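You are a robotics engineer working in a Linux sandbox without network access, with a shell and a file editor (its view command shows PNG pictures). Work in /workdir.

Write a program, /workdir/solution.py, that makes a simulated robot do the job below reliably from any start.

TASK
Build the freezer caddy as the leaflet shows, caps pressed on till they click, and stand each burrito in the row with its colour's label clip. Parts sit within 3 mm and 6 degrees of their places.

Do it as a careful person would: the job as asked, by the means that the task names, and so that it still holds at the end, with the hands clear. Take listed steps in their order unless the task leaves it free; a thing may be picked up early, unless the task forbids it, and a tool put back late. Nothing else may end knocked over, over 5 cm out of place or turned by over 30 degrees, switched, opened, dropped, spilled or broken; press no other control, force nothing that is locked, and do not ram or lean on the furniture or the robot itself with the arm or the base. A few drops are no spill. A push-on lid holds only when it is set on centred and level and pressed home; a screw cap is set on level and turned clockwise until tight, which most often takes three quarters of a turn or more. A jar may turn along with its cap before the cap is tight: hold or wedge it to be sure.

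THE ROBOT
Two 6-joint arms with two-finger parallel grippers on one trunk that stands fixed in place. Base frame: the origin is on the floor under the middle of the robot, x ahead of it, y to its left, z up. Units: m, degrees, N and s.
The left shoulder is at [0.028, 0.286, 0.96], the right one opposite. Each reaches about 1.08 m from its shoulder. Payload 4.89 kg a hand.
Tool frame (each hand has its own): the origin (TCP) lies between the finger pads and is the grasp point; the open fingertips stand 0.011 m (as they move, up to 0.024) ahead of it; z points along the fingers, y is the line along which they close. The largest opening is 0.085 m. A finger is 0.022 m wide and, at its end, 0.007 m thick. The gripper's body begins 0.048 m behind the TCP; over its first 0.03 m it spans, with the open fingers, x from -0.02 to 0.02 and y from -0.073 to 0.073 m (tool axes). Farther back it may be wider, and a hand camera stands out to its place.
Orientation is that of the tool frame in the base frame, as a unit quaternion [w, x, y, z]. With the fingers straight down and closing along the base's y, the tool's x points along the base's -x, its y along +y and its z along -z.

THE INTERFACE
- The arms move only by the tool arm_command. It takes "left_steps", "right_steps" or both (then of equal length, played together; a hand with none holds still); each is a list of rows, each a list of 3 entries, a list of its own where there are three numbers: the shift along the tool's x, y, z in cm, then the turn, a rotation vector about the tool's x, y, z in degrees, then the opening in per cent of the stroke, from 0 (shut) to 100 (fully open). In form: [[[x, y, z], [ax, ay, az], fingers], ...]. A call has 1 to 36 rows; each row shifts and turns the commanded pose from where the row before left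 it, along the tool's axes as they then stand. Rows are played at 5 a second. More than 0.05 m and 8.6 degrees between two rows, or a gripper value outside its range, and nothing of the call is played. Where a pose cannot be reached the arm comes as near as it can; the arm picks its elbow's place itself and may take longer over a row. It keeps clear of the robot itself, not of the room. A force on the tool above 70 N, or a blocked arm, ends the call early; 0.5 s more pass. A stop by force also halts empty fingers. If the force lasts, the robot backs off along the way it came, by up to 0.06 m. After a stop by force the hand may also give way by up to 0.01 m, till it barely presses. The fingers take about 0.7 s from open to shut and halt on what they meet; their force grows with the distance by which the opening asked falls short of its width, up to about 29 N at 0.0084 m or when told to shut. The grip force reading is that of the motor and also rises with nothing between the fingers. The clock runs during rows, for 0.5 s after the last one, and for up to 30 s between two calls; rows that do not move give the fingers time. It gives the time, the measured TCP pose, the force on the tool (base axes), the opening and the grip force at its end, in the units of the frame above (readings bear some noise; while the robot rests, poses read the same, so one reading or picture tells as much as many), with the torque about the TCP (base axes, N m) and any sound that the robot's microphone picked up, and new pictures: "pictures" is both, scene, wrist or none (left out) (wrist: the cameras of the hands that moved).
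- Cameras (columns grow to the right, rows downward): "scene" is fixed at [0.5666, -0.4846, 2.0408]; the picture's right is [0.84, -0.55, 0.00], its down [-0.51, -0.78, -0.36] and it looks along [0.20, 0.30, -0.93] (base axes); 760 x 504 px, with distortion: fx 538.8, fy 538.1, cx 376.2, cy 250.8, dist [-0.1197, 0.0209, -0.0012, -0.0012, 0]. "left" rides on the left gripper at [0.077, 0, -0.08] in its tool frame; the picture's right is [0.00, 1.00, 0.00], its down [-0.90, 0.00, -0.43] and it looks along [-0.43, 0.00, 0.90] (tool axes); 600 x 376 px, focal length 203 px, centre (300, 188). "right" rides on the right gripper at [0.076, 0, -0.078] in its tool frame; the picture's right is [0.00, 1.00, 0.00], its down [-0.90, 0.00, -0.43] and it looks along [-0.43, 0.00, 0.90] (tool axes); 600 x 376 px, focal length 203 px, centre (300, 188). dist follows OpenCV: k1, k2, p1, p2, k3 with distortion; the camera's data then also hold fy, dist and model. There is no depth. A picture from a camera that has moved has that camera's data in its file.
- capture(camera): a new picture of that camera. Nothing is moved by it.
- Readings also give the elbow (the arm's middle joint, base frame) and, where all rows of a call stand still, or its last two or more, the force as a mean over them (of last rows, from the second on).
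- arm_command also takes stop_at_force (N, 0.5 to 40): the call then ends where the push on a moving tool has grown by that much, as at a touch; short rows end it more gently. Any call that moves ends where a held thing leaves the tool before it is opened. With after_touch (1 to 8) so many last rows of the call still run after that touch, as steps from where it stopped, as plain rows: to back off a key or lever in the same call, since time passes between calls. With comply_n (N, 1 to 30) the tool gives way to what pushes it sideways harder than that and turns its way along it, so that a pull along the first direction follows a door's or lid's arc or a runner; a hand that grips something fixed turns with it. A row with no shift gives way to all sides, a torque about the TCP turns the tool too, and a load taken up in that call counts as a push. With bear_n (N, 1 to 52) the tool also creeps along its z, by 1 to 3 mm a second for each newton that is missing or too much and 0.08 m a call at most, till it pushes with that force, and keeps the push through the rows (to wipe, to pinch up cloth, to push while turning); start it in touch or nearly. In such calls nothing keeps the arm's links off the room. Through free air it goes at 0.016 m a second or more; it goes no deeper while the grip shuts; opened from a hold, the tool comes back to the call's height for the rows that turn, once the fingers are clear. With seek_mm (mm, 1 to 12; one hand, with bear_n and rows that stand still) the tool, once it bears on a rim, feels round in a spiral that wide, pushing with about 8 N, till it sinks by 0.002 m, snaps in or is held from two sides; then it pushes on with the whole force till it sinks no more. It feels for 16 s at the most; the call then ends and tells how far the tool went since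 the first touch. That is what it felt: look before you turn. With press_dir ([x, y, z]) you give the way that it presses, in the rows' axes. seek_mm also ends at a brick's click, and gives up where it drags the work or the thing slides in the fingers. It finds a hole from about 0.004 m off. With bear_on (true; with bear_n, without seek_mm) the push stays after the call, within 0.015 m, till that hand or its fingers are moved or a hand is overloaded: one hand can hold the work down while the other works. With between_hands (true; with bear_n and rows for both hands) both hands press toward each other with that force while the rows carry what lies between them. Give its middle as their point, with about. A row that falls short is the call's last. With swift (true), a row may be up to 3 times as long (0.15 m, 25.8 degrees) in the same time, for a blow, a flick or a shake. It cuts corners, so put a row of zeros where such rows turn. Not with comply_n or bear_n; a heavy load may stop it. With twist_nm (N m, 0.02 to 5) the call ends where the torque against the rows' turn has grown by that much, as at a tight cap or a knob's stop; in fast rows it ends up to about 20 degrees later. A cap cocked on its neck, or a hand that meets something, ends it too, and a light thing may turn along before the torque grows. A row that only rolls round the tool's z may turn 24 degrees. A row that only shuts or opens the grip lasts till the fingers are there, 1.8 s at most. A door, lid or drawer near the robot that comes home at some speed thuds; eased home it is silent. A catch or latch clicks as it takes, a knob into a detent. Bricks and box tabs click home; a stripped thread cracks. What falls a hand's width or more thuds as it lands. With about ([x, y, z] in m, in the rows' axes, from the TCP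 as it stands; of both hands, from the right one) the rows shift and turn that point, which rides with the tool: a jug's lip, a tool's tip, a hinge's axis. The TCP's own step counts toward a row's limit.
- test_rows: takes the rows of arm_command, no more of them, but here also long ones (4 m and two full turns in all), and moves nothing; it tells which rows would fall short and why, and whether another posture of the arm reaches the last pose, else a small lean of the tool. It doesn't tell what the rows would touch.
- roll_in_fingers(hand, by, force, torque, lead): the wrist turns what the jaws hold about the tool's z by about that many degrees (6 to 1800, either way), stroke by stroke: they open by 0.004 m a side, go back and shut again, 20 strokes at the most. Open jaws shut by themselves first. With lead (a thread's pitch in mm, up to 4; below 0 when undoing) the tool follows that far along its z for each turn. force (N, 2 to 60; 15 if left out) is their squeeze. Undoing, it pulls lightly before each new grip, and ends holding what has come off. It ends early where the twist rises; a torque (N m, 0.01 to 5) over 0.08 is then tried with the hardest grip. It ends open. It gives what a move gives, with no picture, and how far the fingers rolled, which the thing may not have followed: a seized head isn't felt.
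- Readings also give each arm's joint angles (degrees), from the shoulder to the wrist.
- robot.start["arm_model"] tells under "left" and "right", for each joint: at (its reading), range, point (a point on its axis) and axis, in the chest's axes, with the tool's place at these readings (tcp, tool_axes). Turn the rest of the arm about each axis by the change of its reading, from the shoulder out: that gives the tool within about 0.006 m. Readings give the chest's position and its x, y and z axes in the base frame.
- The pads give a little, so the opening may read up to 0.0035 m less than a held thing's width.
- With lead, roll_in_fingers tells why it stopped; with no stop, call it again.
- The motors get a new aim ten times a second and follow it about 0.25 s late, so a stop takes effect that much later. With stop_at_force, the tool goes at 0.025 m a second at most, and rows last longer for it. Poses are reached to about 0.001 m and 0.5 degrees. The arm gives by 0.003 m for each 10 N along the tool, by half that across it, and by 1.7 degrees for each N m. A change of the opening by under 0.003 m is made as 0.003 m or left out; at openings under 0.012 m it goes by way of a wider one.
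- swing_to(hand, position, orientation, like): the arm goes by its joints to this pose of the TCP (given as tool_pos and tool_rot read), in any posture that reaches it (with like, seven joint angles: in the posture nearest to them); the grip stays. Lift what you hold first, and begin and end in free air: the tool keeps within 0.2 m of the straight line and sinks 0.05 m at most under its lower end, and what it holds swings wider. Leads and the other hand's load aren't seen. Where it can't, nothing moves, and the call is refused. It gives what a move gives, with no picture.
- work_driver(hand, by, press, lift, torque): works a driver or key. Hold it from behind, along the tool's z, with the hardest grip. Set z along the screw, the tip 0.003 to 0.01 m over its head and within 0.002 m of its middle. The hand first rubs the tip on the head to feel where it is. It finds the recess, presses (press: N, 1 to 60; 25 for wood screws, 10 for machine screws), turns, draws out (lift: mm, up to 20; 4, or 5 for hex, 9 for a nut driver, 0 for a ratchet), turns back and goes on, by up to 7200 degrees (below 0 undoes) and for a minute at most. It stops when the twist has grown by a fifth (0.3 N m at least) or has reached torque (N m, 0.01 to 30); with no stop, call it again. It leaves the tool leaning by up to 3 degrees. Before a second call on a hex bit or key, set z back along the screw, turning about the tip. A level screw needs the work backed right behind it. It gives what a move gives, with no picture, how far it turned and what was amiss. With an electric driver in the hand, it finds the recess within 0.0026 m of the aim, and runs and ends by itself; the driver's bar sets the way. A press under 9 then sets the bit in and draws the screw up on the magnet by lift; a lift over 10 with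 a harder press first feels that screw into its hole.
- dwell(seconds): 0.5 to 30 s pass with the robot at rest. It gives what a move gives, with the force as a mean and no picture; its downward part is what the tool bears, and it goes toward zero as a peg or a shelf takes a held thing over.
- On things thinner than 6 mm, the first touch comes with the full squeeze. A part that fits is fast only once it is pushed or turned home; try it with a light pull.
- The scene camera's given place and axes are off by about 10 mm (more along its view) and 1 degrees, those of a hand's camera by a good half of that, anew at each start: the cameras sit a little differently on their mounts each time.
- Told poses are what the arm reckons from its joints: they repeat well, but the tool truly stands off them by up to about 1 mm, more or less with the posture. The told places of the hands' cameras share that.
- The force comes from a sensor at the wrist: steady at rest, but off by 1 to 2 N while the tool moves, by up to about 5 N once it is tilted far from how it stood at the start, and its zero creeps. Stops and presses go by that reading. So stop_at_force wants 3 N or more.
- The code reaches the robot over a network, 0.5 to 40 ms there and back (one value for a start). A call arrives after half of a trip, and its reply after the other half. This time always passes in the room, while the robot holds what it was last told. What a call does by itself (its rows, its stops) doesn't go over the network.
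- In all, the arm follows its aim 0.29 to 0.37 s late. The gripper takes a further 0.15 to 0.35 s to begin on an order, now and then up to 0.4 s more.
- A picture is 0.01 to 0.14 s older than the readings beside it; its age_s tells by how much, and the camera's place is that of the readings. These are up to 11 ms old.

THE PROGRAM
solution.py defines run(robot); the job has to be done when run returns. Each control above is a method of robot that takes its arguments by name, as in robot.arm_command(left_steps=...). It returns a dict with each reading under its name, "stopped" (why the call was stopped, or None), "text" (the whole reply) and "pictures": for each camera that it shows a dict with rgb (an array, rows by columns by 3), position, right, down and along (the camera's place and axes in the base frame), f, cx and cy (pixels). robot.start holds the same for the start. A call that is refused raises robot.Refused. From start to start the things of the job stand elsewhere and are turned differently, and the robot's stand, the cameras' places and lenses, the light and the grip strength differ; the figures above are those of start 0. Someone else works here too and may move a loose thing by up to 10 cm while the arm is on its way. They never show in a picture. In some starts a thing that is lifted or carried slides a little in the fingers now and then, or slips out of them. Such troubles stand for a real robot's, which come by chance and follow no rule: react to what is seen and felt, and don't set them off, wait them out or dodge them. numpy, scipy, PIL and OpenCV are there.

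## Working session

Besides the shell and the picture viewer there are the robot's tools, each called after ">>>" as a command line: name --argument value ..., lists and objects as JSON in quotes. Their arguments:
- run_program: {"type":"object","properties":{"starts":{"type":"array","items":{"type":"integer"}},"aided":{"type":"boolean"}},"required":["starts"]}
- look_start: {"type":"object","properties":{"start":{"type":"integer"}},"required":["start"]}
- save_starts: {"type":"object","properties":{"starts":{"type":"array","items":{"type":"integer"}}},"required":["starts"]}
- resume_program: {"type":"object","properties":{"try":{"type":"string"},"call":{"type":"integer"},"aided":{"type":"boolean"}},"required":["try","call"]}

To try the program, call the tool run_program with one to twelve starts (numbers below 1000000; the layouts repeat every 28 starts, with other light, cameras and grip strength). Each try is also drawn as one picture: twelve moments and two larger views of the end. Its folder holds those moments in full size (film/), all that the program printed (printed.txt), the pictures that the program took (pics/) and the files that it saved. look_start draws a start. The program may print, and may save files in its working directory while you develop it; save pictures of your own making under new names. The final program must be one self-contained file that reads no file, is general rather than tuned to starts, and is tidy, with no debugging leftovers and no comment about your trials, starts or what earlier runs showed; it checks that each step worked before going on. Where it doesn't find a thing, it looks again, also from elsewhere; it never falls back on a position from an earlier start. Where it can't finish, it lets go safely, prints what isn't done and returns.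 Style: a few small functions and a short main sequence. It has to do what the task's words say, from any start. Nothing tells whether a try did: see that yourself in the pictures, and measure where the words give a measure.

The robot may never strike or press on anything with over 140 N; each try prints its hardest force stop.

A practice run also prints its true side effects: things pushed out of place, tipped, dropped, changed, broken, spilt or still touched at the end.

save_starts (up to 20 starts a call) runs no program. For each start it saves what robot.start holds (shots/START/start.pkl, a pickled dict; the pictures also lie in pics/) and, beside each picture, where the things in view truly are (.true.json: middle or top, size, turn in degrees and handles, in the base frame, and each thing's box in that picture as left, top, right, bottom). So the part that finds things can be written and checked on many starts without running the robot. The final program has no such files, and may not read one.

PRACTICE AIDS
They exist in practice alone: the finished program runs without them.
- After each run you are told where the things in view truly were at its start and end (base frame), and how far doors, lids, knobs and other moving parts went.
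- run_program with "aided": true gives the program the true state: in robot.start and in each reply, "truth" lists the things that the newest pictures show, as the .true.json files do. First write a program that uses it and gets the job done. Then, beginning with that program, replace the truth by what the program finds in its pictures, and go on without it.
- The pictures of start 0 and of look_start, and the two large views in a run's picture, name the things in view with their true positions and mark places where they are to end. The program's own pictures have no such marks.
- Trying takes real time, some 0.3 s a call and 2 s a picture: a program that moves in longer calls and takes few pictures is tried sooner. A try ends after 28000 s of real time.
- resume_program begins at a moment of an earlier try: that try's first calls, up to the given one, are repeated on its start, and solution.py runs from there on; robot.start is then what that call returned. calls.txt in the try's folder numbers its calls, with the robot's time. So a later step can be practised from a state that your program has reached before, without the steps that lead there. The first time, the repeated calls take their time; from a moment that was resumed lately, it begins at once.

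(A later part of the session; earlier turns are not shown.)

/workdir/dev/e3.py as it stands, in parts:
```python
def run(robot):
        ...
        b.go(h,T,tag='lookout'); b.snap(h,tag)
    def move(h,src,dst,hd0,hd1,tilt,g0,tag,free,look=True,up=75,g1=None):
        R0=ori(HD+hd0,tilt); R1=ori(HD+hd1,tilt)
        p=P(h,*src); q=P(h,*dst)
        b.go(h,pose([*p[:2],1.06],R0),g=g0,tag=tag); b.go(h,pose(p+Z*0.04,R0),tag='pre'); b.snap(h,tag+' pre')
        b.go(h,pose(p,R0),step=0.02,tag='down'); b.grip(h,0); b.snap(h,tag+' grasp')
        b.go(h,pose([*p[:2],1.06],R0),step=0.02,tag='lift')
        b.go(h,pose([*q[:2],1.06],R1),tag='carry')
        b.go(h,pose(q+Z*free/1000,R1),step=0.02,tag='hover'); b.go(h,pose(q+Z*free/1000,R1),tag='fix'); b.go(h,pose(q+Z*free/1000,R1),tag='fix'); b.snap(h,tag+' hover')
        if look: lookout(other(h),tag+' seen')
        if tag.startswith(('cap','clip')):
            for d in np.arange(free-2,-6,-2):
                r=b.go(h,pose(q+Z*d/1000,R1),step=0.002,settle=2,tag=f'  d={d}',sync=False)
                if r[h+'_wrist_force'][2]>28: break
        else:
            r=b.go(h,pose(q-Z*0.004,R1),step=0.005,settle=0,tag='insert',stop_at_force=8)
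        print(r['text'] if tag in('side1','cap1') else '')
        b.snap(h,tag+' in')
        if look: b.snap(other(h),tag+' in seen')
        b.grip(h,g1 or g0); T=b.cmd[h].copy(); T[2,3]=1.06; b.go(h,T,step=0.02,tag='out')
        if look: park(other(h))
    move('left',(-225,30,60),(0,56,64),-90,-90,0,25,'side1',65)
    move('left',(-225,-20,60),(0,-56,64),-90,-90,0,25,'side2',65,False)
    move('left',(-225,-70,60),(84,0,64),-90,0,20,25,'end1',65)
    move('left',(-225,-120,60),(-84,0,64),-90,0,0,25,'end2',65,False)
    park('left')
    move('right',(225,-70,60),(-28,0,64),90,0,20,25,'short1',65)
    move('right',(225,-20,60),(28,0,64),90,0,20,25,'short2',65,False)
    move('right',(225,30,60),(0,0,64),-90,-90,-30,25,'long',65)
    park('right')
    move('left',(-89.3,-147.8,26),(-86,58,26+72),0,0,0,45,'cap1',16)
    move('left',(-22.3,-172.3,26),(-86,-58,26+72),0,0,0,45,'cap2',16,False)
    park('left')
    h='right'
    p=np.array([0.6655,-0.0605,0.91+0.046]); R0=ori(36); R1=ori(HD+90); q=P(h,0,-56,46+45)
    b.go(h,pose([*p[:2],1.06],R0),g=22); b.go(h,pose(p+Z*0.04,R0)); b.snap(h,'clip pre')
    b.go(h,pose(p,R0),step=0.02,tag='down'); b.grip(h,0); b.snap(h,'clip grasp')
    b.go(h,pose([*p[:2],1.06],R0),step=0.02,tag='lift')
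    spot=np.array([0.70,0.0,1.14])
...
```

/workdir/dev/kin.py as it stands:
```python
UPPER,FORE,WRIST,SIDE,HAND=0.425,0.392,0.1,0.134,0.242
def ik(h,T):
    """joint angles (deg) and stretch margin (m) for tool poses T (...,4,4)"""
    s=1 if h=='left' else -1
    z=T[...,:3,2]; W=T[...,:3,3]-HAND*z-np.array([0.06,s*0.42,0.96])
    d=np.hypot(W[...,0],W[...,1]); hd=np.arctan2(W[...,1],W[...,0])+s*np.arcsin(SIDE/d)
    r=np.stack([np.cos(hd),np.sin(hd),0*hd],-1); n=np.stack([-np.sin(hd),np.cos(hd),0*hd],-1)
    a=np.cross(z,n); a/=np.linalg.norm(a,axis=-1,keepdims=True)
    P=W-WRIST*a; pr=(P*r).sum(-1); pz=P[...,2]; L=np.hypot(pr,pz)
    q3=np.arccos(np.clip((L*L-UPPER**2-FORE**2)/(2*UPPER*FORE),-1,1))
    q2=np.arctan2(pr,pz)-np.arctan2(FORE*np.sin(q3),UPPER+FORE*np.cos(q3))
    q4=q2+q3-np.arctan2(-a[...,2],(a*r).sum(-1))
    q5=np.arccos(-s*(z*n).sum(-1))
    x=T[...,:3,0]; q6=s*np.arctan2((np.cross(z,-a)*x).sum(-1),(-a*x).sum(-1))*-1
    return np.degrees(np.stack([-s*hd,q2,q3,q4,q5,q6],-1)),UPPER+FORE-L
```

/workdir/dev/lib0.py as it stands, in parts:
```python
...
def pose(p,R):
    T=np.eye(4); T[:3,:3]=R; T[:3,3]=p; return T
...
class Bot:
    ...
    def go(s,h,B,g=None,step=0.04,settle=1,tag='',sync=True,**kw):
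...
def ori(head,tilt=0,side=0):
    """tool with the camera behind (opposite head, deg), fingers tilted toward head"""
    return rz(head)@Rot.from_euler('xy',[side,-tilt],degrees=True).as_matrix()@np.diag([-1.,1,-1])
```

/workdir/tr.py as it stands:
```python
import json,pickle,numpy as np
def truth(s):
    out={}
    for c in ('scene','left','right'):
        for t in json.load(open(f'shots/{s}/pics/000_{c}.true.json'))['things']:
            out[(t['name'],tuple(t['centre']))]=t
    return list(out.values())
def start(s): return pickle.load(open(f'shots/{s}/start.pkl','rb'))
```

View /workdir/runs/007_start3/film.png

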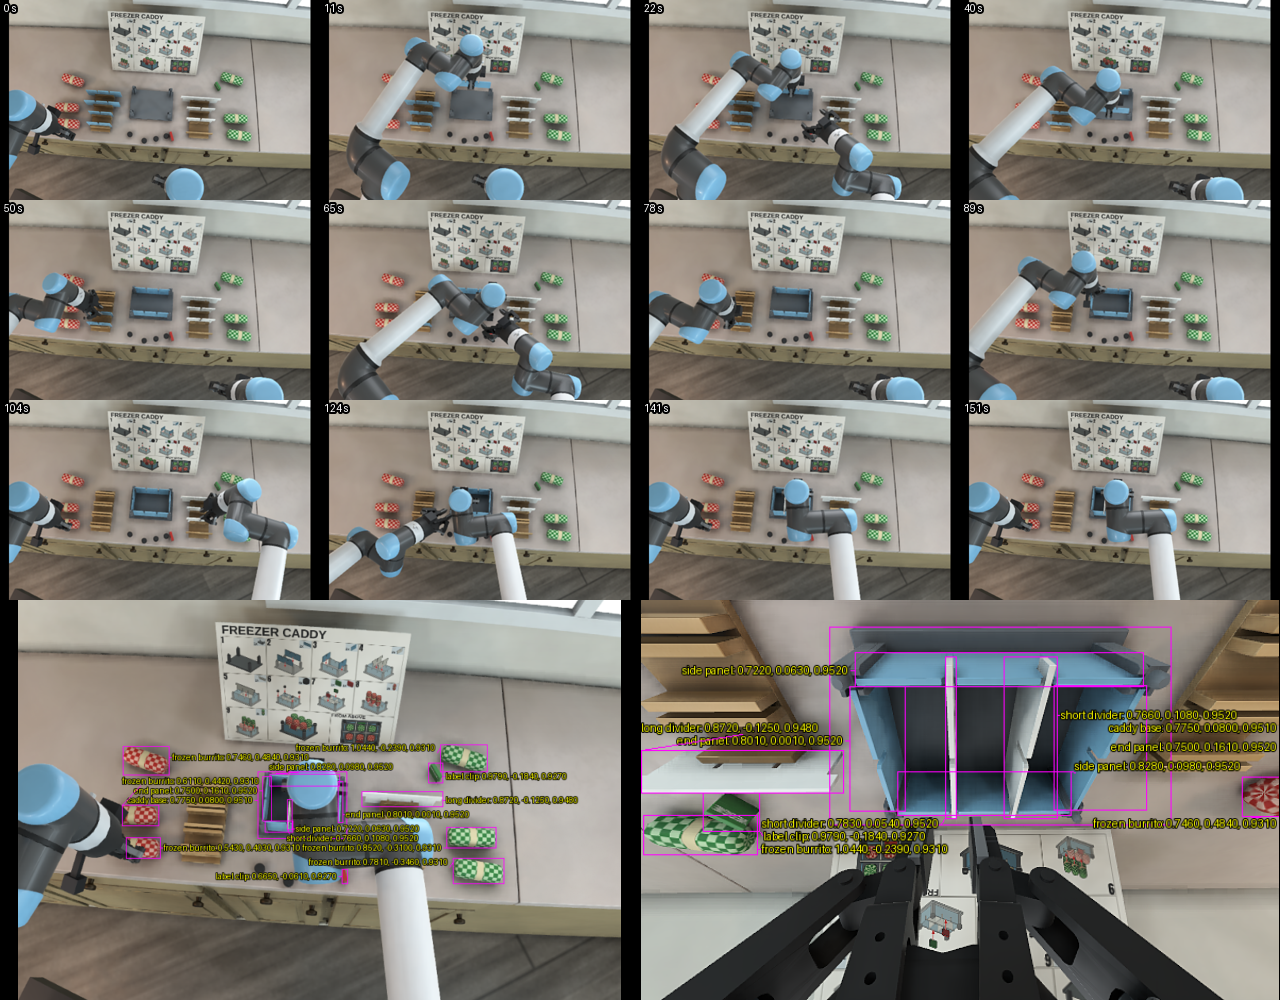

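```bash
cd /workdir/dev; cat > t3.py <<'E'
exec(open('lib0.py').read()); exec(open('kin.py').read())
HD=17.75
for hd in (-90,90):
  for t in (-45,-30,-15,0,15,30,45):
    R=ori(HD+hd,t)
    print(hd,t,[ (np.round(ik('right',pose(p,R))[1],3),np.round(ik('right',pose(p,R))[0][5])) for p in ([0.872,-0.125,0.97],[0.872,-0.125,1.02],[0.776,0.08,0.97],[0.776,0.08,1.045])])
E
python3 t3.py; cd ..; python3 - <<'E'
from tr import *
for s in range(28):
    T=truth(s)
    b=[t for t in T if t['name']=='caddy base'][0]
    L=[t for t in T if t['name']=='long divider'][0]
    print(s,b['centre'][:2],L['centre'][:2],L['yaw'],[ (t['centre'][:2],t['yaw']) for t in T if t['name']=='frozen burrito' and t['centre'][1]<b['centre'][1] and t['centre'][0]>0.9],[(t['centre'],t['yaw'],t['tilt']) for t in T if t['name']=='label clip'])
E
```

```text
-90 -45 [(np.float64(0.02), np.float64(65.0)), (np.float64(0.006), np.float64(65.0)), (np.float64(0.065), np.float64(85.0)), (np.float64(0.043), np.float64(85.0))]
-90 -30 [(np.float64(0.023), np.float64(73.0)), (np.float64(0.007), np.float64(73.0)), (np.float64(0.05), np.float64(90.0)), (np.float64(0.025), np.float64(90.0))]
-90 -15 [(np.float64(0.024), np.float64(79.0)), (np.float64(0.006), np.float64(79.0)), (np.float64(0.032), np.float64(94.0)), (np.float64(0.006), np.float64(94.0))]
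-90 0 [(np.float64(0.023), np.float64(83.0)), (np.float64(0.005), np.float64(83.0)), (np.float64(0.014), np.float64(98.0)), (np.float64(-0.013), np.float64(98.0))]
-90 15 [(np.float64(0.021), np.float64(87.0)), (np.float64(0.004), np.float64(87.0)), (np.float64(-0.006), np.float64(103.0)), (np.float64(-0.031), np.float64(103.0))]
-90 30 [(np.float64(0.019), np.float64(92.0)), (np.float64(0.004), np.float64(92.0)), (np.float64(-0.024), np.float64(108.0)), (np.float64(-0.048), np.float64(108.0))]
-90 45 [(np.float64(0.017), np.float64(97.0)), (np.float64(0.004), np.float64(97.0)), (np.float64(-0.043), np.float64(116.0)), (np.float64(-0.065), np.float64(116.0))]
90 -45 [(np.float64(0.017), np.float64(-83.0)), (np.float64(0.004), np.float64(-83.0)), (np.float64(-0.043), np.float64(-64.0)), (np.float64(-0.065), np.float64(-64.0))]
90 -30 [(np.float64(0.019), np.float64(-88.0)), (np.float64(0.004), np.float64(-88.0)), (np.float64(-0.024), np.float64(-72.0)), (np.float64(-0.048), np.float64(-72.0))]
90 -15 [(np.float64(0.021), np.float64(-93.0)), (np.float64(0.004), np.float64(-93.0)), (np.float64(-0.006), np.float64(-77.0)), (np.float64(-0.031), np.float64(-77.0))]
90 0 [(np.float64(0.023), np.float64(-97.0)), (np.float64(0.005), np.float64(-97.0)), (np.float64(0.014), np.float64(-82.0)), (np.float64(-0.013), np.float64(-82.0))]
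90 15 [(np.float64(0.024), np.float64(-101.0)), (np.float64(0.006), np.float64(-101.0)), (np.float64(0.032), np.float64(-86.0)), (np.float64(0.006), np.float64(-86.0))]
90 30 [(np.float64(0.023), np.float64(-107.0)), (np.float64(0.007), np.float64(-107.0)), (np.float64(0.05), np.float64(-90.0)), (np.float64(0.025), np.float64(-90.0))]
90 45 [(np.float64(0.02), np.float64(-115.0)), (np.float64(0.006), np.float64(-115.0)), (np.float64(0.065), np.float64(-95.0)), (np.float64(0.043), np.float64(-95.0))]
0 [0.81, -0.026] [0.911, -0.225] -66.0 [([1.077, -0.383], 177.0)] [([0.723, -0.158, 0.927], 28.0, 0), ([0.723, -0.326, 0.927], -66.0, 0)]
1 [0.81, -0.026] [0.908, -0.231] -72.0 [([0.96, -0.393], -158.0)] [([0.709, -0.204, 0.927], 148.0, 0), ([1.03, -0.355, 0.927], -157.0, 0)]
2 [0.81, 0.045] [0.908, -0.16] -72.0 [([1.031, -0.298], -177.0)] [([0.75, -0.307, 0.927], -4.0, 0), ([0.719, -0.141, 0.927], 109.0, 0)]
3 [0.775, 0.08] [0.872, -0.125] -72.0 [([1.044, -0.239], -179.0)] [([0.665, -0.061, 0.927], -144.0, 0), ([0.979, -0.184, 0.927], -133.0, 0)]
4 [0.775, 0.08] [0.872, -0.125] -72.0 [([0.928, -0.287], -152.0)] [([0.687, -0.082, 0.927], 80.0, 0), ([0.969, -0.246, 0.927], -42.0, 0)]
5 [0.81, -0.026] [0.908, -0.231] -72.0 [([0.973, -0.374], 165.0)] [([0.721, -0.305, 0.927], 128.0, 0), ([0.883, -0.516, 0.927], 168.0, 0)]
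6 [0.81, -0.026] [0.908, -0.231] -72.0 [([1.069, -0.386], -169.0)] [([0.718, -0.134, 0.927], -55.0, 0), ([0.922, -0.506, 0.927], 19.0, 0)]
7 [0.81, 0.045] [0.908, -0.16] -72.0 [([1.028, -0.296], -133.0)] [([0.696, -0.136, 0.927], -24.0, 0), ([0.746, -0.292, 0.927], -98.0, 0)]
8 [0.775, 0.08] [0.872, -0.125] -72.0 [([0.991, -0.245], -139.0)] [([0.96, -0.055, 0.927], -53.0, 0), ([0.698, -0.196, 0.927], 93.0, 0)]
9 [0.846, -0.061] [0.949, -0.258] -64.0 [([0.923, -0.451], -161.0), ([1.092, -0.388], -141.0)] [([0.786, -0.376, 0.927], -87.0, 0), ([0.781, -0.203, 0.927], 150.0, 0)]
10 [0.81, -0.026] [0.908, -0.231] -72.0 [([1.023, -0.338], -129.0)] [([0.664, -0.087, 0.927], -99.0, 0), ([0.928, -0.143, 0.927], -94.0, 0)]
11 [0.846, -0.061] [0.943, -0.266] -72.0 [([0.935, -0.461], -158.0), ([1.141, -0.379], -125.0)] [([0.712, -0.226, 0.927], -52.0, 0), ([0.802, -0.215, 0.927], 172.0, 0)]
12 [0.846, -0.061] [0.943, -0.266] -72.0 [([0.923, -0.451], -161.0), ([1.066, -0.388], -137.0)] [([0.742, -0.257, 0.927], -80.0, 0), ([0.784, -0.193, 0.927], 152.0, 0)]
13 [0.81, -0.026] [0.908, -0.231] -72.0 [([1.008, -0.412], 171.0)] [([1.01, -0.226, 0.927], -47.0, 0), ([0.698, -0.137, 0.927], -125.0, 0)]
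14 [0.81, 0.116] [0.908, -0.089] -72.0 [([1.053, -0.196], -159.0)] [([0.745, -0.149, 0.935], -99.0, 0), ([0.694, -0.054, 0.927], 160.0, 0)]
15 [0.81, -0.026] [0.908, -0.231] -72.0 [([1.072, -0.333], -129.0)] [([0.728, -0.133, 0.915], 105.0, 90), ([0.743, -0.356, 0.927], -73.0, 0)]
16 [0.846, -0.061] [0.943, -0.266] -72.0 [([0.923, -0.451], -161.0), ([1.061, -0.371], -170.0)] [([0.978, -0.19, 0.927], -126.0, 0), ([0.785, -0.211, 0.927], -47.0, 0)]
17 [0.775, 0.08] [0.872, -0.125] -72.0 [([0.963, -0.248], -173.0)] [([0.946, -0.049, 0.927], -58.0, 0), ([0.68, -0.195, 0.915], -86.0, 90)]
18 [0.843, 0.005] [0.943, -0.195] -72.0 [([0.923, -0.38], -161.0), ([1.039, -0.314], -147.0)] [([0.714, -0.147, 0.927], -82.0, 0), ([0.771, -0.323, 0.915], -152.0, 90)]
19 [0.846, 0.08] [0.943, -0.125] -72.0 [([0.923, -0.31], -161.0), ([1.051, -0.287], -149.0)] [([0.728, -0.089, 0.927], 6.0, 0), ([0.703, -0.03, 0.927], 176.0, 0)]
20 [0.775, 0.151] [0.872, -0.054] -72.0 [([0.963, -0.197], -163.0)] [([0.678, -0.036, 0.927], -74.0, 0), ([0.987, -0.064, 0.927], 169.0, 0)]
21 [0.81, -0.026] [0.908, -0.231] -72.0 [([1.022, -0.343], -149.0)] [([0.849, -0.527, 0.927], -154.0, 0), ([0.996, -0.223, 0.927], 137.0, 0)]
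22 [0.81, 0.045] [0.908, -0.16] -72.0 [([1.093, -0.286], -143.0)] [([0.932, -0.087, 0.915], -59.0, 90), ([0.75, -0.234, 0.935], 99.0, 0)]
23 [0.81, 0.045] [0.908, -0.16] -72.0 [([0.96, -0.322], -158.0)] [([0.693, -0.1, 0.915], -87.0, 90), ([1.018, -0.232, 0.927], 37.0, 0)]
24 [0.81, 0.045] [0.908, -0.16] -72.0 [([1.044, -0.238], -154.0)] [([0.659, -0.097, 0.927], 79.0, 0), ([0.65, -0.034, 0.927], 19.0, 0)]
25 [0.846, -0.061] [0.943, -0.266] -72.0 [([0.923, -0.451], -161.0), ([1.057, -0.387], -161.0)] [([0.746, -0.283, 0.927], 63.0, 0), ([0.716, -0.144, 0.927], 138.0, 0)]
26 [0.775, 0.08] [0.872, -0.125] -72.0 [([1.014, -0.262], -146.0)] [([0.968, -0.104, 0.927], 158.0, 0), ([0.694, -0.112, 0.927], -72.0, 0)]
27 [0.81, 0.045] [0.908, -0.16] -72.0 [([1.094, -0.287], 176.0)] [([0.682, -0.1, 0.927], -140.0, 0), ([0.974, -0.103, 0.927], 157.0, 0)]
```

```bash
cd /workdir/dev; python3 - <<'E'
s=open('e3.py').read()
i=s.index("    move('left',(-225,30,60)"); j=s.index("    move('right',(225,30,60)")
s=s[:i]+s[j:]
s=s.replace("free,look=True,up=75,g1=None):","free,look=True,up=1.06,g1=None):")
s=s.replace("b.go(h,pose([*p[:2],1.06],R0),g=g0,tag=tag); b.go(h,pose(p+Z*0.04,R0),tag='pre')","b.go(h,pose([*p[:2],up],R0),g=g0,tag=tag); b.go(h,pose(p+Z*0.04,R0),tag='pre')")
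s=s.replace("b.go(h,pose([*p[:2],1.06],R0),step=0.02,tag='lift')\n        b.go(h,pose([*q[:2],1.06],R1),tag='carry')","b.go(h,pose([*p[:2],up],R0),step=0.02,tag='lift')\n        if up<1.06: b.go(h,pose(p-V*0.04+Z*0.09,R0))\n        b.go(h,pose([*q[:2],1.06],R1),tag='carry')")
s=s.replace("; b.go(h,pose(q+Z*free/1000,R1),tag='fix'); b.go(h,pose(q+Z*free/1000,R1),tag='fix')","")
s=s.replace("-90,-90,-30,25,'long',65)","-90,-90,-30,25,'long',65,up=1.012)")
s=s.replace("move('left',(-89.3,-147.8,26),(-86,58,26+72),0,0,0,45,'cap1',16)","move('left',(-89.3,-147.8,26),(-86,58,26+72),0,0,0,45,'cap1',16)")
s=s.replace("if r[h+'_wrist_force'][2]>28: break","if r[h+'_wrist_force'][2]>35: break")
open('e4.py','w').write(s)
E
cat lib0.py kin.py e4.py > ../solution.py; grep -n "move(" e4.py
```

```text
13:    def move(h,src,dst,hd0,hd1,tilt,g0,tag,free,look=True,up=1.06,g1=None):
34:    move('right',(225,30,60),(0,0,64),-90,-90,-30,25,'long',65,up=1.012)
36:    move('left',(-89.3,-147.8,26),(-86,58,26+72),0,0,0,45,'cap1',16)
37:    move('left',(-22.3,-172.3,26),(-86,-58,26+72),0,0,0,45,'cap2',16,False)
```

>>> resume_program --try "007_start3" --call 109 --aided true

```text
start 3: the program ran to its end; ended at 335 s after 131 calls; force stops 0; side effects: none; picture: runs/008_start3/film.png
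truly, at the start (base frame, m): caddy base middle [0.775, 0.08, 0.951], turned -72.0 degrees; side panel middle [0.687, 0.288, 0.948], turned -72.0 degrees; end panel middle [0.592, 0.258, 0.948], turned -72.0 degrees; short divider middle [0.777, -0.155, 0.948], turned -72.0 degrees; side panel middle [0.735, 0.304, 0.948], turned -72.0 degrees; end panel middle [0.64, 0.273, 0.948], turned -72.0 degrees; short divider middle [0.825, -0.14, 0.948], turned -72.0 degrees; long divider middle [0.872, -0.125, 0.948], turned -72.0 degrees; label clip middle [0.665, -0.061, 0.927], turned -144.0 degrees; frozen burrito middle [0.543, 0.403, 0.931], turned 18.0 degrees; frozen burrito middle [0.611, 0.442, 0.931], turned 19.0 degrees; frozen burrito middle [0.746, 0.484, 0.931], turned 3.0 degrees; label clip middle [0.979, -0.184, 0.927], turned -133.0 degrees; frozen burrito middle [0.781, -0.346, 0.931], turned 11.0 degrees; frozen burrito middle [0.852, -0.31, 0.931], turned -161.0 degrees; frozen burrito middle [1.044, -0.239, 0.931], turned -179.0 degrees
truly, at the end (base frame, m): caddy base middle [0.775, 0.08, 0.951], turned -72.0 degrees; side panel middle [0.722, 0.064, 0.952], turned -72.0 degrees; end panel middle [0.75, 0.161, 0.952], turned 18.0 degrees; short divider middle [0.767, 0.108, 0.952], turned -162.0 degrees; side panel middle [0.828, 0.098, 0.952], turned -72.0 degrees; end panel middle [0.801, 0.001, 0.952], turned 18.0 degrees; short divider middle [0.784, 0.054, 0.952], turned -162.0 degrees; long divider middle [0.775, 0.08, 0.952], turned -72.0 degrees; label clip middle [0.722, 0.064, 0.983], turned -72.0 degrees; frozen burrito middle [0.543, 0.403, 0.931], turned 18.0 degrees; frozen burrito middle [0.611, 0.442, 0.931], turned 19.0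 degrees; frozen burrito middle [0.746, 0.484, 0.931], turned 3.0 degrees; label clip middle [0.979, -0.184, 0.927], turned -133.0 degrees; frozen burrito middle [0.781, -0.346, 0.931], turned 11.0 degrees; frozen burrito middle [0.852, -0.31, 0.931], turned -161.0 degrees; frozen burrito middle [1.044, -0.239, 0.931], turned -179.0 degrees
0 right 297.1 e [-0.1  0.3  0.6] [-0.28  0.2   0.09] q3 39.5 F [0.8, -0.2, 2.9] [0.08, 0.11, -0.01] 0.0097 29.8 
  d=8 right 298.6 e [-0.2  0.3  2.5] [-0.09  0.07  0.18] q3 39.6 F [0.9, -0.7, 5.0] [0.17, 0.14, -0.02] 0.0097 29.7 
  d=6 right 300.0 e [-0.1  0.4  4.4] [0.   0.   0.18] q3 39.8 F [1.0, -0.7, 8.3] [0.18, 0.16, -0.02] 0.0097 29.8 
  d=4 right 301.5 e [0.  0.4 6.4] [0.16 0.02 0.18] q3 39.8 F [0.8, -0.7, 11.9] [0.15, 0.15, -0.01] 0.0097 29.3 
  d=2 right 302.9 e [0.  0.5 8.4] [0.16 0.02 0.18] q3 39.9 F [0.5, -1.0, 15.2] [0.18, 0.17, -0.01] 0.0097 29.8 
  d=0 right 304.4 e [ 0.   0.6 10.3] [0.16 0.02 0.18] q3 40.0 F [0.2, -1.3, 18.9] [0.15, 0.19, 0.01] 0.0097 29.7 
  d=-2 right 305.8 e [-0.1  0.7 12.3] [0.32 0.05 0.18] q3 40.1 F [-0.2, -1.6, 22.4] [0.15, 0.21, 0.01] 0.0097 30.0 
  d=-4 right 307.3 e [-0.1  0.8 14.2] [ 0.41 -0.02  0.18] q3 40.3 F [-0.5, -1.8, 25.8] [0.14, 0.19, 0.01] 0.0097 30.0 
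  d=-6 right 308.7 e [-0.1  0.7 16.2] [ 0.41 -0.02  0.18] q3 40.5 F [-0.9, 0.0, 29.4] [0.12, 0.24, 0.01] 0.0097 29.5 
  d=-8 right 310.2 e [-0.2  0.8 17.4] [0.55 0.17 0.18] q3 40.5 F [-0.9, -1.5, 31.9] [0.02, 0.21, 0.01] 0.0097 29.2 
  d=-10 right 311.6 e [ 0.1  0.6 17.6] [0.48 0.08 0.09] q3 40.8 F [-2.3, -0.1, 31.6] [0.06, 0.06, 0.06] 0.0097 29.8 
  d=-12 right 313.1 e [ 0.   0.8 18. ] [0.55 0.17 0.09] q3 41.0 F [-1.7, -1.8, 32.0] [0.05, 0.08, 0.03] 0.0097 29.8 
  d=-14 right 314.5 e [-0.2  0.7 18.1] [0.48 0.08 0.09] q3 41.4 F [-1.9, -1.9, 32.8] [0.03, 0.08, 0.05] 0.0097 29.8 
  d=-16 right 316.0 e [-0.2  0.6 19.8] [0.57 0.01 0.09] q3 41.6 F [-2.5, -0.4, 34.8] [0.05, 0.12, 0.04] 0.0097 30.2 
  d=-18 right 317.4 e [-0.2  0.7 21.5] [0.64 0.1  0.09] q3 41.7 F [-2.0, -2.1, 36.6] [0.01, 0.13, 0.04] 0.0097 29.7 
grip right 25 319.5 0.0216 0.1 [0.6, -0.1, 1.0] [0.7226, 0.0645, 1.0052]
 right 320.8 e [ -0.2  -0.4 -21.5] [-0.44  0.18  0.02] q3 34.4 F [0.3, -0.3, -0.2] [0.04, 0.03, -0.03] 0.0216 0.1 
park right 324.4 e [ 0.1  0.1 -0.9] [-0.23  0.11 -0.23] q3 88.2 F [-0.3, 0.0, 0.4] [0.0, -0.06, -0.05] 0.0216 0.1 
lookout left 326.9 e [0.1 1.3 0.1] [-0.11 -0.03  0.21] q3 118.8 F [0.0, -0.8, 1.9] [0.2, 0.21, 0.05] 0.0853 0.1 
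park left 329.4 e [-0.2 -0.5  0.3] [ 0.    0.11 -0.23] q3 88.0 F [0.3, 0.1, -0.2] [-0.01, 0.01, 0.05] 0.0853 0.1 
lookout right 332.2 e [-1.   1.1  0.7] [-0.1  -0.03 -0.23] q3 99.2 F [-0.5, -1.7, 2.6] [-0.09, 0.07, 0.14] 0.0216 0.0 
park right 335.1 e [-0.2 -0.3 -0.2] [-0.34 -0.11  0.11] q3 88.2 F [0.6, -0.2, 0.3] [0.05, 0.06, -0.03] 0.0216 0.1
```

```bash
cd /workdir; cut -c1-260 runs/008_start3/printed.txt; ls runs/008_start3/pics/*.png
```

```text
long right 154.5 e [-0.2 -0.3 -0.3] [0.12 0.31 0.17] q3 16.6 F [-0.9, -0.1, 0.6] [-0.07, -0.16, -0.08] 0.0208 0.0 
pre right 155.6 e [0.5 0.2 0.1] [ 0.21 -0.18  0.12] q3 16.2 F [-1.1, 0.1, 0.7] [-0.07, -0.19, -0.08] 0.0208 0.0 
down right 157.1 e [-0.4  0.  -0.2] [-0.43 -0.12 -0.05] q3 27.8 F [-0.6, 0.7, 1.2] [-0.19, -0.13, -0.03] 0.0208 0.1 
grip right 0 158.5 0.0041 25.9 [-0.6, 0.3, 1.2] [0.8729, -0.1243, 0.9704]
lift right 160.0 e [-0.1 -0.2 -0.8] [ 0.23  0.31 -0.23] q3 15.7 F [-0.8, -0.2, 0.0] [-0.01, -0.15, -0.07] 0.0041 25.8 
 right 161.3 e [-0.3  0.5  1. ] [ 0.03 -0.22  0.17] q3 29.6 F [-0.4, 0.3, 0.8] [-0.12, -0.1, -0.03] 0.0041 25.4 
carry right 163.3 e [-0.1  0.1 -0.3] [-0.21  0.17 -0.09] q3 25.9 F [-0.6, 0.0, 0.9] [-0.13, -0.13, -0.04] 0.0041 26.0 
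hover right 164.6 e [0.1 0.1 0.1] [-0.15 -0.34 -0.04] q3 29.7 F [-0.8, 0.3, 0.9] [-0.15, -0.16, -0.06] 0.0041 26.2 
lookout left 167.1 e [-0.4 -0.4 -0.2] [-0.05  0.09  0.03] q3 118.6 F [0.0, -0.5, 1.8] [0.14, 0.18, 0.0] 0.0208 0.1 
STOP stopped in row 14 (right hand): the force on the tool change
insert right 170.9 e [0.2 0.4 3.9] [-0.21  0.17 -0.09] q3 39.9 F [-0.6, 0.5, 1.4] [-0.14, -0.13, -0.01] 0.0041 25.7 

grip right 25 172.2 0.0208 0.0 [-0.8, 0.2, 1.4] [0.7764, 0.0812, 0.9744]
out right 174.1 e [ 0.   0.  -0.2] [ 0.04 -0.08 -0.42] q3 25.2 F [-0.9, 0.2, 0.9] [-0.1, -0.16, -0.1] 0.0208 0.1 
park left 176.6 e [-0.3 -0.3  0.5] [ 0.   -0.23  0.  ] q3 88.3 F [-0.8, -0.1, -0.1] [0.01, -0.14, 0.02] 0.0208 0.0 
park right 180.0 e [-1.9  0.6 -0.8] [0.11 0.   0.23] q3 88.4 F [0.3, 0.4, 0.6] [-0.05, 0.03, -0.02] 0.0208 0.1 
cap1 left 182.2 e [-0.7 -0.5 -0.6] [-0.3   0.42  0.03] q3 82.5 F [-0.5, 0.5, -0.2] [-0.08, -0.08, 0.03] 0.0381 0.0 
pre left 183.7 e [ 0.2 -0.2 -0.6] [ 0.26 -0.19  0.03] q3 91.7 F [-0.1, 0.1, 0.4] [0.0, -0.02, 0.02] 0.0381 0.1 
down left 185.0 e [0.2 0.7 0.1] [ 0.24 -0.08  0.03] q3 94.9 F [-0.4, 0.2, 0.3] [-0.02, -0.08, 0.02] 0.0381 0.1 
grip left 0 186.4 0.0235 29.9 [0.0, 0.2, -0.1] [0.6073, 0.121, 0.9365]
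lift left 188.7 e [ 0.7 -0.8 -0.2] [-0.34 -0.05  0.03] q3 82.5 F [0.1, 0.6, -0.3] [-0.1, -0.04, 0.02] 0.0235 29.7 
carry left 190.8 e [-0.2 -0.1 -1.1] [0.21 0.15 0.03] q3 46.1 F [-0.5, -0.1, -0.4] [0.0, -0.1, 0.01] 0.0235 30.2 
hover left 192.0 e [-0.2 -0.2  0.9] [0.23 0.04 0.03] q3 51.2 F [0.0, 0.0, 0.1] [0.0, -0.04, 0.04] 0.0235 30.5 
lookout right 194.9 e [-1.   0.2  1.3] [-0.1  -0.13 -0.01] q3 99.2 F [-0.5, -1.8, 2.8] [-0.13, 0.09, 0.15] 0.0208 0.0 
  d=14 left 196.4 e [-0.3 -0.3  0.8] [0.21 0.15 0.03] q3 51.5 F [-0.4, -0.4, -0.9] [0.06, -0.08, 0.02] 0.0235 29.2 
  d=12 left 197.9 e [-0.1 -0.1  0.6] [0.21 0.15 0.03] q3 51.7 F [-0.1, 0.8, -0.3] [-0.09, -0.03, 0.03] 0.0235 29.5 
  d=10 left 199.3 e [-0.2 -0.1  1. ] [0.21 0.15 0.03] q3 52.0 F [-0.2, 0.2, -0.1] [-0.02, -0.07, 0.02] 0.0235 29.2 
  d=8 left 200.8 e [-0.3 -0.1  1.1] [0.21 0.15 0.03] q3 52.2 F [-0.1, 0.5, 0.5] [-0.07, -0.04, 0.02] 0.0235 29.1 
  d=6 left 202.2 e [ 0.1 -0.3  1.2] [0.23 0.04 0.03] q3 52.5 F [0.2, 0.1, 0.2] [0.0, -0.08, 0.04] 0.0235 29.7 
  d=4 left 203.7 e [0.4 0.1 1.8] [ 0.24 -0.08  0.03] q3 52.7 F [2.7, 0.4, 2.4] [0.05, -0.06, 0.03] 0.0235 29.8 
  d=2 left 205.1 e [0.9 0.  0.4] [0.23 0.04 0.03] q3 52.9 F [1.9, 0.9, 0.1] [-0.01, -0.1, 0.03] 0.0235 29.8 
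  d=0 left 206.6 e [ 0.7 -0.1  1.9] [ 0.15 -0.21  0.03] q3 53.2 F [3.3, 1.2, 2.0] [-0.01, -0.1, 0.01] 0.0235 30.0 
  d=-2 left 208.0 e [0.8 0.  3.7] [ 0.15 -0.21  0.03] q3 53.3 F [2.9, 1.2, 5.5] [0.02, -0.08, 0.02] 0.0235 29.7 
  d=-4 left 209.5 e [ 0.8 -0.1  5.6] [ 0.28 -0.3   0.03] q3 53.4 F [2.5, 1.4, 9.4] [0.0, -0.08, 0.02] 0.0235 29.6 
time_s: 209.5
left_tool_pos: [0.8049, 0.1798, 1.0099]
left_tool_rot: [0.003, -0.154, 0.988, -0.002]
left_wrist_force: [2.5, 1.4, 9.4]
left_mean force: [2.47, 1.54, 9.09]
left_wrist_torque: [0.0, -0.08, 0.02]
left_finger_gap: 0.0235
left_finger_force: 29.6
left_joint angles: [8.0, 41.0, 0.0, 53.4, 94.7, 89.9, 25.7]
left_elbow: [0.335, 0.374, 1.2811]
right_tool_pos: [0.7014, -0.0425, 1.0849]
right_tool_rot: [0.39, -0.441, 0.778, 0.222]
right_wrist_force: [-0.2, -1.8, 2.8]
right_mean force: [-0.28, -1.64, 2.86]
right_wrist_torque: [-0.14, 0.11, 0.18]
right_finger_gap: 0.0208
right_finger_force: 0.1
right_joint angles: [7.9, 20.4, 0.0, 99.1, 159.5, 51.3, -36.6]
right_elbow: [0.2059, -0.393, 1.3578]
left joints allow a turn about the tool's z of: [200.0, -150.0]
chest position: [-0.0002, 0.0001, 0.9601]
chest axes: [[1.0, 0.0, 0.0002], [0.0, 1.0, 0.0], [-0.0002, 0.0, 1.0]]
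grip left 45 211.2 0.0383 0.0 [-0.1, 0.3, 0.3] [0.8049, 0.1799, 1.0101]
out left 212.7 e [-0.3  0.  -5.4] [-0.15  0.21  0.03] q3 46.3 F [0.1, 0.1, -0.9] [-0.02, -0.02, 0.01] 0.0383 0.1 
park right 215.5 e [-0.3 -0.6 -0.6] [-0.34  0.   -0.34] q3 88.3 F [0.8, 0.0, 0.5] [0.01, 0.12, -0.02] 0.0208 0.0 
cap2 left 217.6 e [ 0.4 -0.8 -0.2] [-0.15  0.21  0.03] q3 75.8 F [0.4, 0.5, 0.2] [-0.06, 0.04, 0.01] 0.0383 0.1 
pre left 219.0 e [0.3 1.3 1.1] [-0.15  0.21  0.03] q3 84.7 F [1.0, 0.9, 0.6] [-0.13, 0.11, 0.02] 0.0383 0.1 
down left 220.5 e [ 0.3 -0.9 -0.7] [-0.19 -0.26 -0.44] q3 88.2 F [-0.2, 0.3, -0.2] [-0.05, -0.06, 0.03] 0.0383 0.1 
grip left 0 221.9 0.024 29.8 [-0.2, 0.8, 0.3] [0.6045, 0.0482, 0.9358]
lift left 224.2 e [-0.5 -0.7 -0.6] [-0.19 -0.26  0.03] q3 76.3 F [-0.2, 0.3, -0.6] [-0.06, -0.07, 0.03] 0.024 29.6 
carry left 225.9 e [-0.   0.2 -0.6] [-0.26  0.19  0.03] q3 69.3 F [0.4, -0.2, -0.2] [0.03, 0.0, 0.02] 0.024 29.4 
hover left 227.1 e [0.1 0.3 0.7] [0.34 0.05 0.03] q3 73.8 F [0.0, 0.3, 0.5] [-0.04, -0.02, 0.04] 0.024 29.4 
  d=14 left 228.6 e [0.3 0.2 0.9] [0.34 0.05 0.03] q3 74.0 F [-0.5, 0.4, -0.1] [-0.05, -0.09, 0.04] 0.024 30.0 
  d=12 left 230.1 e [0.1 0.1 0.7] [0.34 0.05 0.03] q3 74.2 F [-0.1, 0.7, 0.1] [-0.11, -0.05, 0.04] 0.024 29.9 
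  d=10 left 231.5 e [ 0.1 -0.   0.6] [0.34 0.05 0.03] q3 74.4 F [0.1, 0.1, 0.3] [0.0, -0.03, 0.02] 0.024 29.9 
  d=8 left 233.0 e [0.3 0.1 0.6] [0.34 0.05 0.03] q3 74.6 F [-0.2, -0.4, 0.4] [0.07, -0.05, 0.04] 0.024 30.0 
  d=6 left 234.4 e [0.2 0.3 0.6] [0.34 0.05 0.03] q3 74.8 F [0.3, 0.1, 0.1] [-0.01, 0.02, 0.03] 0.024 29.7 
  d=4 left 235.9 e [0.2 0.3 0.2] [0.45 0.07 0.03] q3 75.1 F [-0.1, 0.2, 0.5] [-0.04, -0.11, 0.03] 0.024 30.0 
  d=2 left 237.3 e [ 0.4 -0.1  0.4] [0.32 0.17 0.03] q3 75.2 F [0.2, 0.1, 1.0] [-0.03, -0.03, 0.03] 0.024 30.1 
  d=0 left 238.8 e [0.5 0.1 1.1] [0.32 0.17 0.03] q3 75.4 F [0.0, 0.1, 2.4] [-0.02, -0.07, 0.04] 0.024 29.8 
  d=-2 left 240.2 e [0.5 0.1 3. ] [ 0.36 -0.06  0.03] q3 75.4 F [0.1, 0.4, 5.4] [-0.05, -0.01, 0.05] 0.024 29.7 
  d=-4 left 241.7 e [ 0.7 -0.   4.8] [ 0.36 -0.06  0.03] q3 75.5 F [-0.4, 0.6, 9.3] [-0.05, -0.03, 0.04] 0.024 29.8 

grip left 45 243.4 0.0381 0.0 [-0.4, 0.7, 0.9] [0.6943, 0.1445, 1.0094]
out left 244.8 e [-0.1 -0.5 -4.3] [ 0.02 -0.11  0.03] q3 70.2 F [-0.4, 0.4, -0.3] [-0.03, -0.06, 0.01] 0.0381 0.0 
park left 247.3 e [-0.5 -0.4  0.1] [0.   0.11 0.  ] q3 88.0 F [0.2, 0.1, -0.6] [0.0, 0.02, 0.01] 0.0381 0.0 
 right 249.9 e [ 1.2 -0.9 -1.1] [-0.04  0.11  0.47] q3 66.4 F [0.3, -0.2, 0.5] [0.01, 0.01, -0.03] 0.0181 0.1 
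 right 251.2 e [ 0.2 -0.5  0.5] [-0.04  0.11 -0.  ] q3 73.7 F [0.4, 0.0, 0.5] [-0.01, 0.01, 0.01] 0.0181 0.0 
down right 252.7 e [ 0.3 -0.2  0.1] [ 0.07 -0.22 -0.  ] q3 77.7 F [0.5, -0.5, 1.1] [0.08, 0.06, 0.0] 0.0181 0.0 
grip right 0 254.1 0.0097 29.4 [0.6, -0.5, 1.3] [0.6658, -0.0607, 0.9561]
lift right 256.2 e [-0.1  0.2 -0.1] [-0.04  0.11 -0.  ] q3 66.4 F [0.0, -0.2, 0.3] [0.05, -0.01, -0.02] 0.0097 29.6 
 right 257.8 e [-0.4  0.4 -0.4] [ 0.15 -0.05 -0.13] q3 35.8 F [0.0, -0.5, 0.8] [0.09, -0.02, -0.01] 0.0097 29.7 
 left 260.6 e [ 0.4 -0.1  0.5] [-0.12  0.08 -0.01] q3 113.6 F [-0.4, 0.6, 2.4] [0.22, 0.27, -0.08] 0.0853 0.1 
 left 262.1 e [ 0.2  0.2 -0.5] [ 0.32 -0.09  0.03] q3 123.9 F [0.6, -0.1, 1.1] [0.16, 0.15, -0.08] 0.0853 0.0 
 right 265.4 e [0.1 0.2 0.8] [-0.03 -0.11  0.53] q3 35.3 F [0.1, -0.7, 0.7] [0.11, -0.01, -0.03] 0.0097 29.7 
 left 266.6 e [ 0.3 -0.2  0.2] [-0.1  -0.12 -0.12] q3 113.7 F [0.3, 0.7, 1.4] [0.15, 0.18, -0.15] 0.0853 0.1 
 left 268.1 e [-0.6  0.1 -0.3] [-0.23  0.15  0.2 ] q3 123.9 F [0.8, -0.1, 2.0] [0.25, 0.27, -0.11] 0.0853 0.0 
 right 270.1 e [-0.2  0.2  0.5] [ 0.01 -0.16 -0.3 ] q3 35.5 F [0.3, -0.3, 0.0] [0.06, 0.03, -0.01] 0.0097 29.9 
 left 271.6 e [0.2 0.  0.1] [-0.12  0.06  0.17] q3 113.7 F [0.4, 0.7, 1.7] [0.17, 0.23, -0.15] 0.0853 0.0 
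 left 273.1 e [ 0.2  0.6 -0.3] [-0.06  0.12 -0.19] q3 123.9 F [0.9, -0.6, 1.4] [0.22, 0.21, -0.08] 0.0853 0.2 
park left 275.9 e [-0.2  0.1 -0.6] [ 0.34 -0.11  0.23] q3 88.3 F [0.3, 0.8, 0.1] [-0.12, 0.06, 0.03] 0.0853 0.1 
 right 277.4 e [-0.6  0.3 -0.1] [-0.21  0.3   0.18] q3 30.3 F [-0.4, -1.1, 0.3] [0.13, -0.06, -0.02] 0.0097 29.4 
 right 278.6 e [ 0.6 -0.7 -0.2] [ 0.3  -0.36 -0.39] q3 36.6 F [0.4, 0.0, 0.8] [0.0, 0.03, -0.02] 0.0097 29.7 
fix right 279.7 e [0.5 0.4 0. ] [-0.21  0.3   0.09] q3 35.2 F [0.1, -0.3, 0.5] [0.05, -0.01, -0.01] 0.0097 30.1 
  d=32 right 281.2 e [-0.5 -0.1 -0.3] [-0.28  0.2   0.09] q3 36.0 F [0.4, -0.5, 0.9] [0.09, 0.04, -0.03] 0.0097 29.8 
  d=30 right 282.6 e [0.1 0.3 0. ] [-0.28  0.2   0.09] q3 36.0 F [0.1, -0.7, 0.7] [0.12, 0.01, -0.01] 0.0097 29.7 
  d=28 right 284.1 e [ 0.1  0.4 -0.3] [-0.28  0.2   0.09] q3 36.4 F [0.0, -0.7, 0.5] [0.1, 0.01, -0.02] 0.0097 29.4 
  d=26 right 285.5 e [ 0.1  0.2 -0.2] [-0.28  0.2   0.09] q3 36.8 F [0.7, -0.4, 0.6] [0.05, 0.09, -0.02] 0.0097 29.8 
  d=24 right 287.0 e [0.2 0.5 0. ] [-0.28  0.2   0.09] q3 37.1 F [0.5, -0.9, 0.5] [0.14, 0.04, -0.02] 0.0097 30.3 
  d=22 right 288.4 e [ 0.2  0.1 -0.3] [-0.28  0.2   0.09] q3 37.5 F [0.4, -0.2, 0.6] [0.05, 0.03, 0.0] 0.0097 30.5 
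  d=20 right 289.9 e [ 0.2  0.5 -0.3] [-0.28  0.2   0.09] q3 37.8 F [0.6, -0.8, 0.3] [0.15, 0.06, 0.0] 0.0097 30.2 
  d=18 right 291.3 e [0.1 0.2 0. ] [-0.28  0.2   0.09] q3 38.2 F [0.4, -0.1, 0.6] [0.02, 0.05, 0.0] 0.0097 29.4 
  d=16 right 292.8 e [-0.2  0.5 -0.3] [-0.28  0.2   0.09] q3 38.5 F [-0.3, 0.0, 0.4] [-0.01, -0.06, 0.0] 0.0097 29.8 
  d=14 right 294.2 e [-0.1  0.4  0. ] [-0.28  0.2   0.09] q3 38.9 F [0.4, -0.2, 0.4] [0.05, 0.04, -0.01] 0.0097 29.7 
  d=12 right 295.7 e [ 0.   0.3 -0.1] [-0.28  0.2   0.09] q3 39.2 F [0.2, 0.0, 0.8] [0.0, 0.01, -0.02] 0.0097 29.7 
  d=10 right 297.1 e [-0.1  0.3  0.6] [-0.28  0.2   0.09] q3 39.5 F [0.8, -0.2, 2.9] [0.08, 0.11, -0.01] 0.0097 29.8 
  d=8 right 298.6 e [-0.2  0.3  2.5] [-0.09  0.07  0.18] q3 39.6 F [0.9, -0.7, 5.0] [0.17, 0.14, -0.02] 0.0097 29.7 
  d=6 right 300.0 e [-0.1  0.4  4.4] [0.   0.   0.18] q3 39.8 F [1.0, -0.7, 8.3] [0.18, 0.16, -0.02] 0.0097 29.8 
  d=4 right 301.5 e [0.  0.4 6.4] [0.16 0.02 0.18] q3 39.8 F [0.8, -0.7, 11.9] [0.15, 0.15, -0.01] 0.0097 29.3 
  d=2 right 302.9 e [0.  0.5 8.4] [0.16 0.02 0.18] q3 39.9 F [0.5, -1.0, 15.2] [0.18, 0.17, -0.01] 0.0097 29.8 
  d=0 right 304.4 e [ 0.   0.6 10.3] [0.16 0.02 0.18] q3 40.0 F [0.2, -1.3, 18.9] [0.15, 0.19, 0.01] 0.0097 29.7 
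  d=-2 right 305.8 e [-0.1  0.7 12.3] [0.32 0.05 0.18] q3 40.1 F [-0.2, -1.6, 22.4] [0.15, 0.21, 0.01] 0.0097 30.0 
  d=-4 right 307.3 e [-0.1  0.8 14.2] [ 0.41 -0.02  0.18] q3 40.3 F [-0.5, -1.8, 25.8] [0.14, 0.19, 0.01] 0.0097 30.0 
  d=-6 right 308.7 e [-0.1  0.7 16.2] [ 0.41 -0.02  0.18] q3 40.5 F [-0.9, 0.0, 29.4] [0.12, 0.24, 0.01] 0.0097 29.5 
  d=-8 right 310.2 e [-0.2  0.8 17.4] [0.55 0.17 0.18] q3 40.5 F [-0.9, -1.5, 31.9] [0.02, 0.21, 0.01] 0.0097 29.2 
  d=-10 right 311.6 e [ 0.1  0.6 17.6] [0.48 0.08 0.09] q3 40.8 F [-2.3, -0.1, 31.6] [0.06, 0.06, 0.06] 0.0097 29.8 
  d=-12 right 313.1 e [ 0.   0.8 18. ] [0.55 0.17 0.09] q3 41.0 F [-1.7, -1.8, 32.0] [0.05, 0.08, 0.03] 0.0097 29.8 
  d=-14 right 314.5 e [-0.2  0.7 18.1] [0.48 0.08 0.09] q3 41.4 F [-1.9, -1.9, 32.8] [0.03, 0.08, 0.05] 0.0097 29.8 
  d=-16 right 316.0 e [-0.2  0.6 19.8] [0.57 0.01 0.09] q3 41.6 F [-2.5, -0.4, 34.8] [0.05, 0.12, 0.04] 0.0097 30.2 
  d=-18 right 317.4 e [-0.2  0.7 21.5] [0.64 0.1  0.09] q3 41.7 F [-2.0, -2.1, 36.6] [0.01, 0.13, 0.04] 0.0097 29.7 
grip right 25 319.5 0.0216 0.1 [0.6, -0.1, 1.0] [0.7226, 0.0645, 1.0052]
 right 320.8 e [ -0.2  -0.4 -21.5] [-0.44  0.18  0.02] q3 34.4 F [0.3, -0.3, -0.2] [0.04, 0.03, -0.03] 0.0216 0.1 
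park right 324.4 e [ 0.1  0.1 -0.9] [-0.23  0.11 -0.23] q3 88.2 F [-0.3, 0.0, 0.4] [0.0, -0.06, -0.05] 0.0216 0.1 
lookout left 326.9 e [0.1 1.3 0.1] [-0.11 -0.03  0.21] q3 118.8 F [0.0, -0.8, 1.9] [0.2, 0.21, 0.05] 0.0853 0.1 
park left 329.4 e [-0.2 -0.5  0.3] [ 0.    0.11 -0.23] q3 88.0 F [0.3, 0.1, -0.2] [-0.01, 0.01, 0.05] 0.0853 0.1 
lookout right 332.2 e [-1.   1.1  0.7] [-0.1  -0.03 -0.23] q3 99.2 F [-0.5, -1.7, 2.6] [-0.09, 0.07, 0.14] 0.0216 0.0 
park right 335.1 e [-0.2 -0.3 -0.2] [-0.34 -0.11  0.11] q3 88.2 F [0.6, -0.2, 0.3] [0.05, 0.06, -0.03] 0.0216 0.1 
runs/008_start3/pics/136_right.png
runs/008_start3/pics/140_right.png
runs/008_start3/pics/145_right.png
runs/008_start3/pics/148_left.png
runs/008_start3/pics/150_right.png
runs/008_start3/pics/151_left.png
runs/008_start3/pics/159_left.png
runs/008_start3/pics/163_left.png
runs/008_start3/pics/167_left.png
runs/008_start3/pics/169_right.png
runs/008_start3/pics/182_left.png
runs/008_start3/pics/183_right.png
runs/008_start3/pics/190_left.png
runs/008_start3/pics/193_left.png
runs/008_start3/pics/197_left.png
runs/008_start3/pics/209_left.png
runs/008_start3/pics/216_right.png
runs/008_start3/pics/219_right.png
runs/008_start3/pics/224_left.png
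runs/008_start3/pics/228_left.png
runs/008_start3/pics/233_left.png
runs/008_start3/pics/239_right.png
runs/008_start3/pics/273_left.png
runs/008_start3/pics/276_right.png
runs/008_start3/pics/278_scene.png
```

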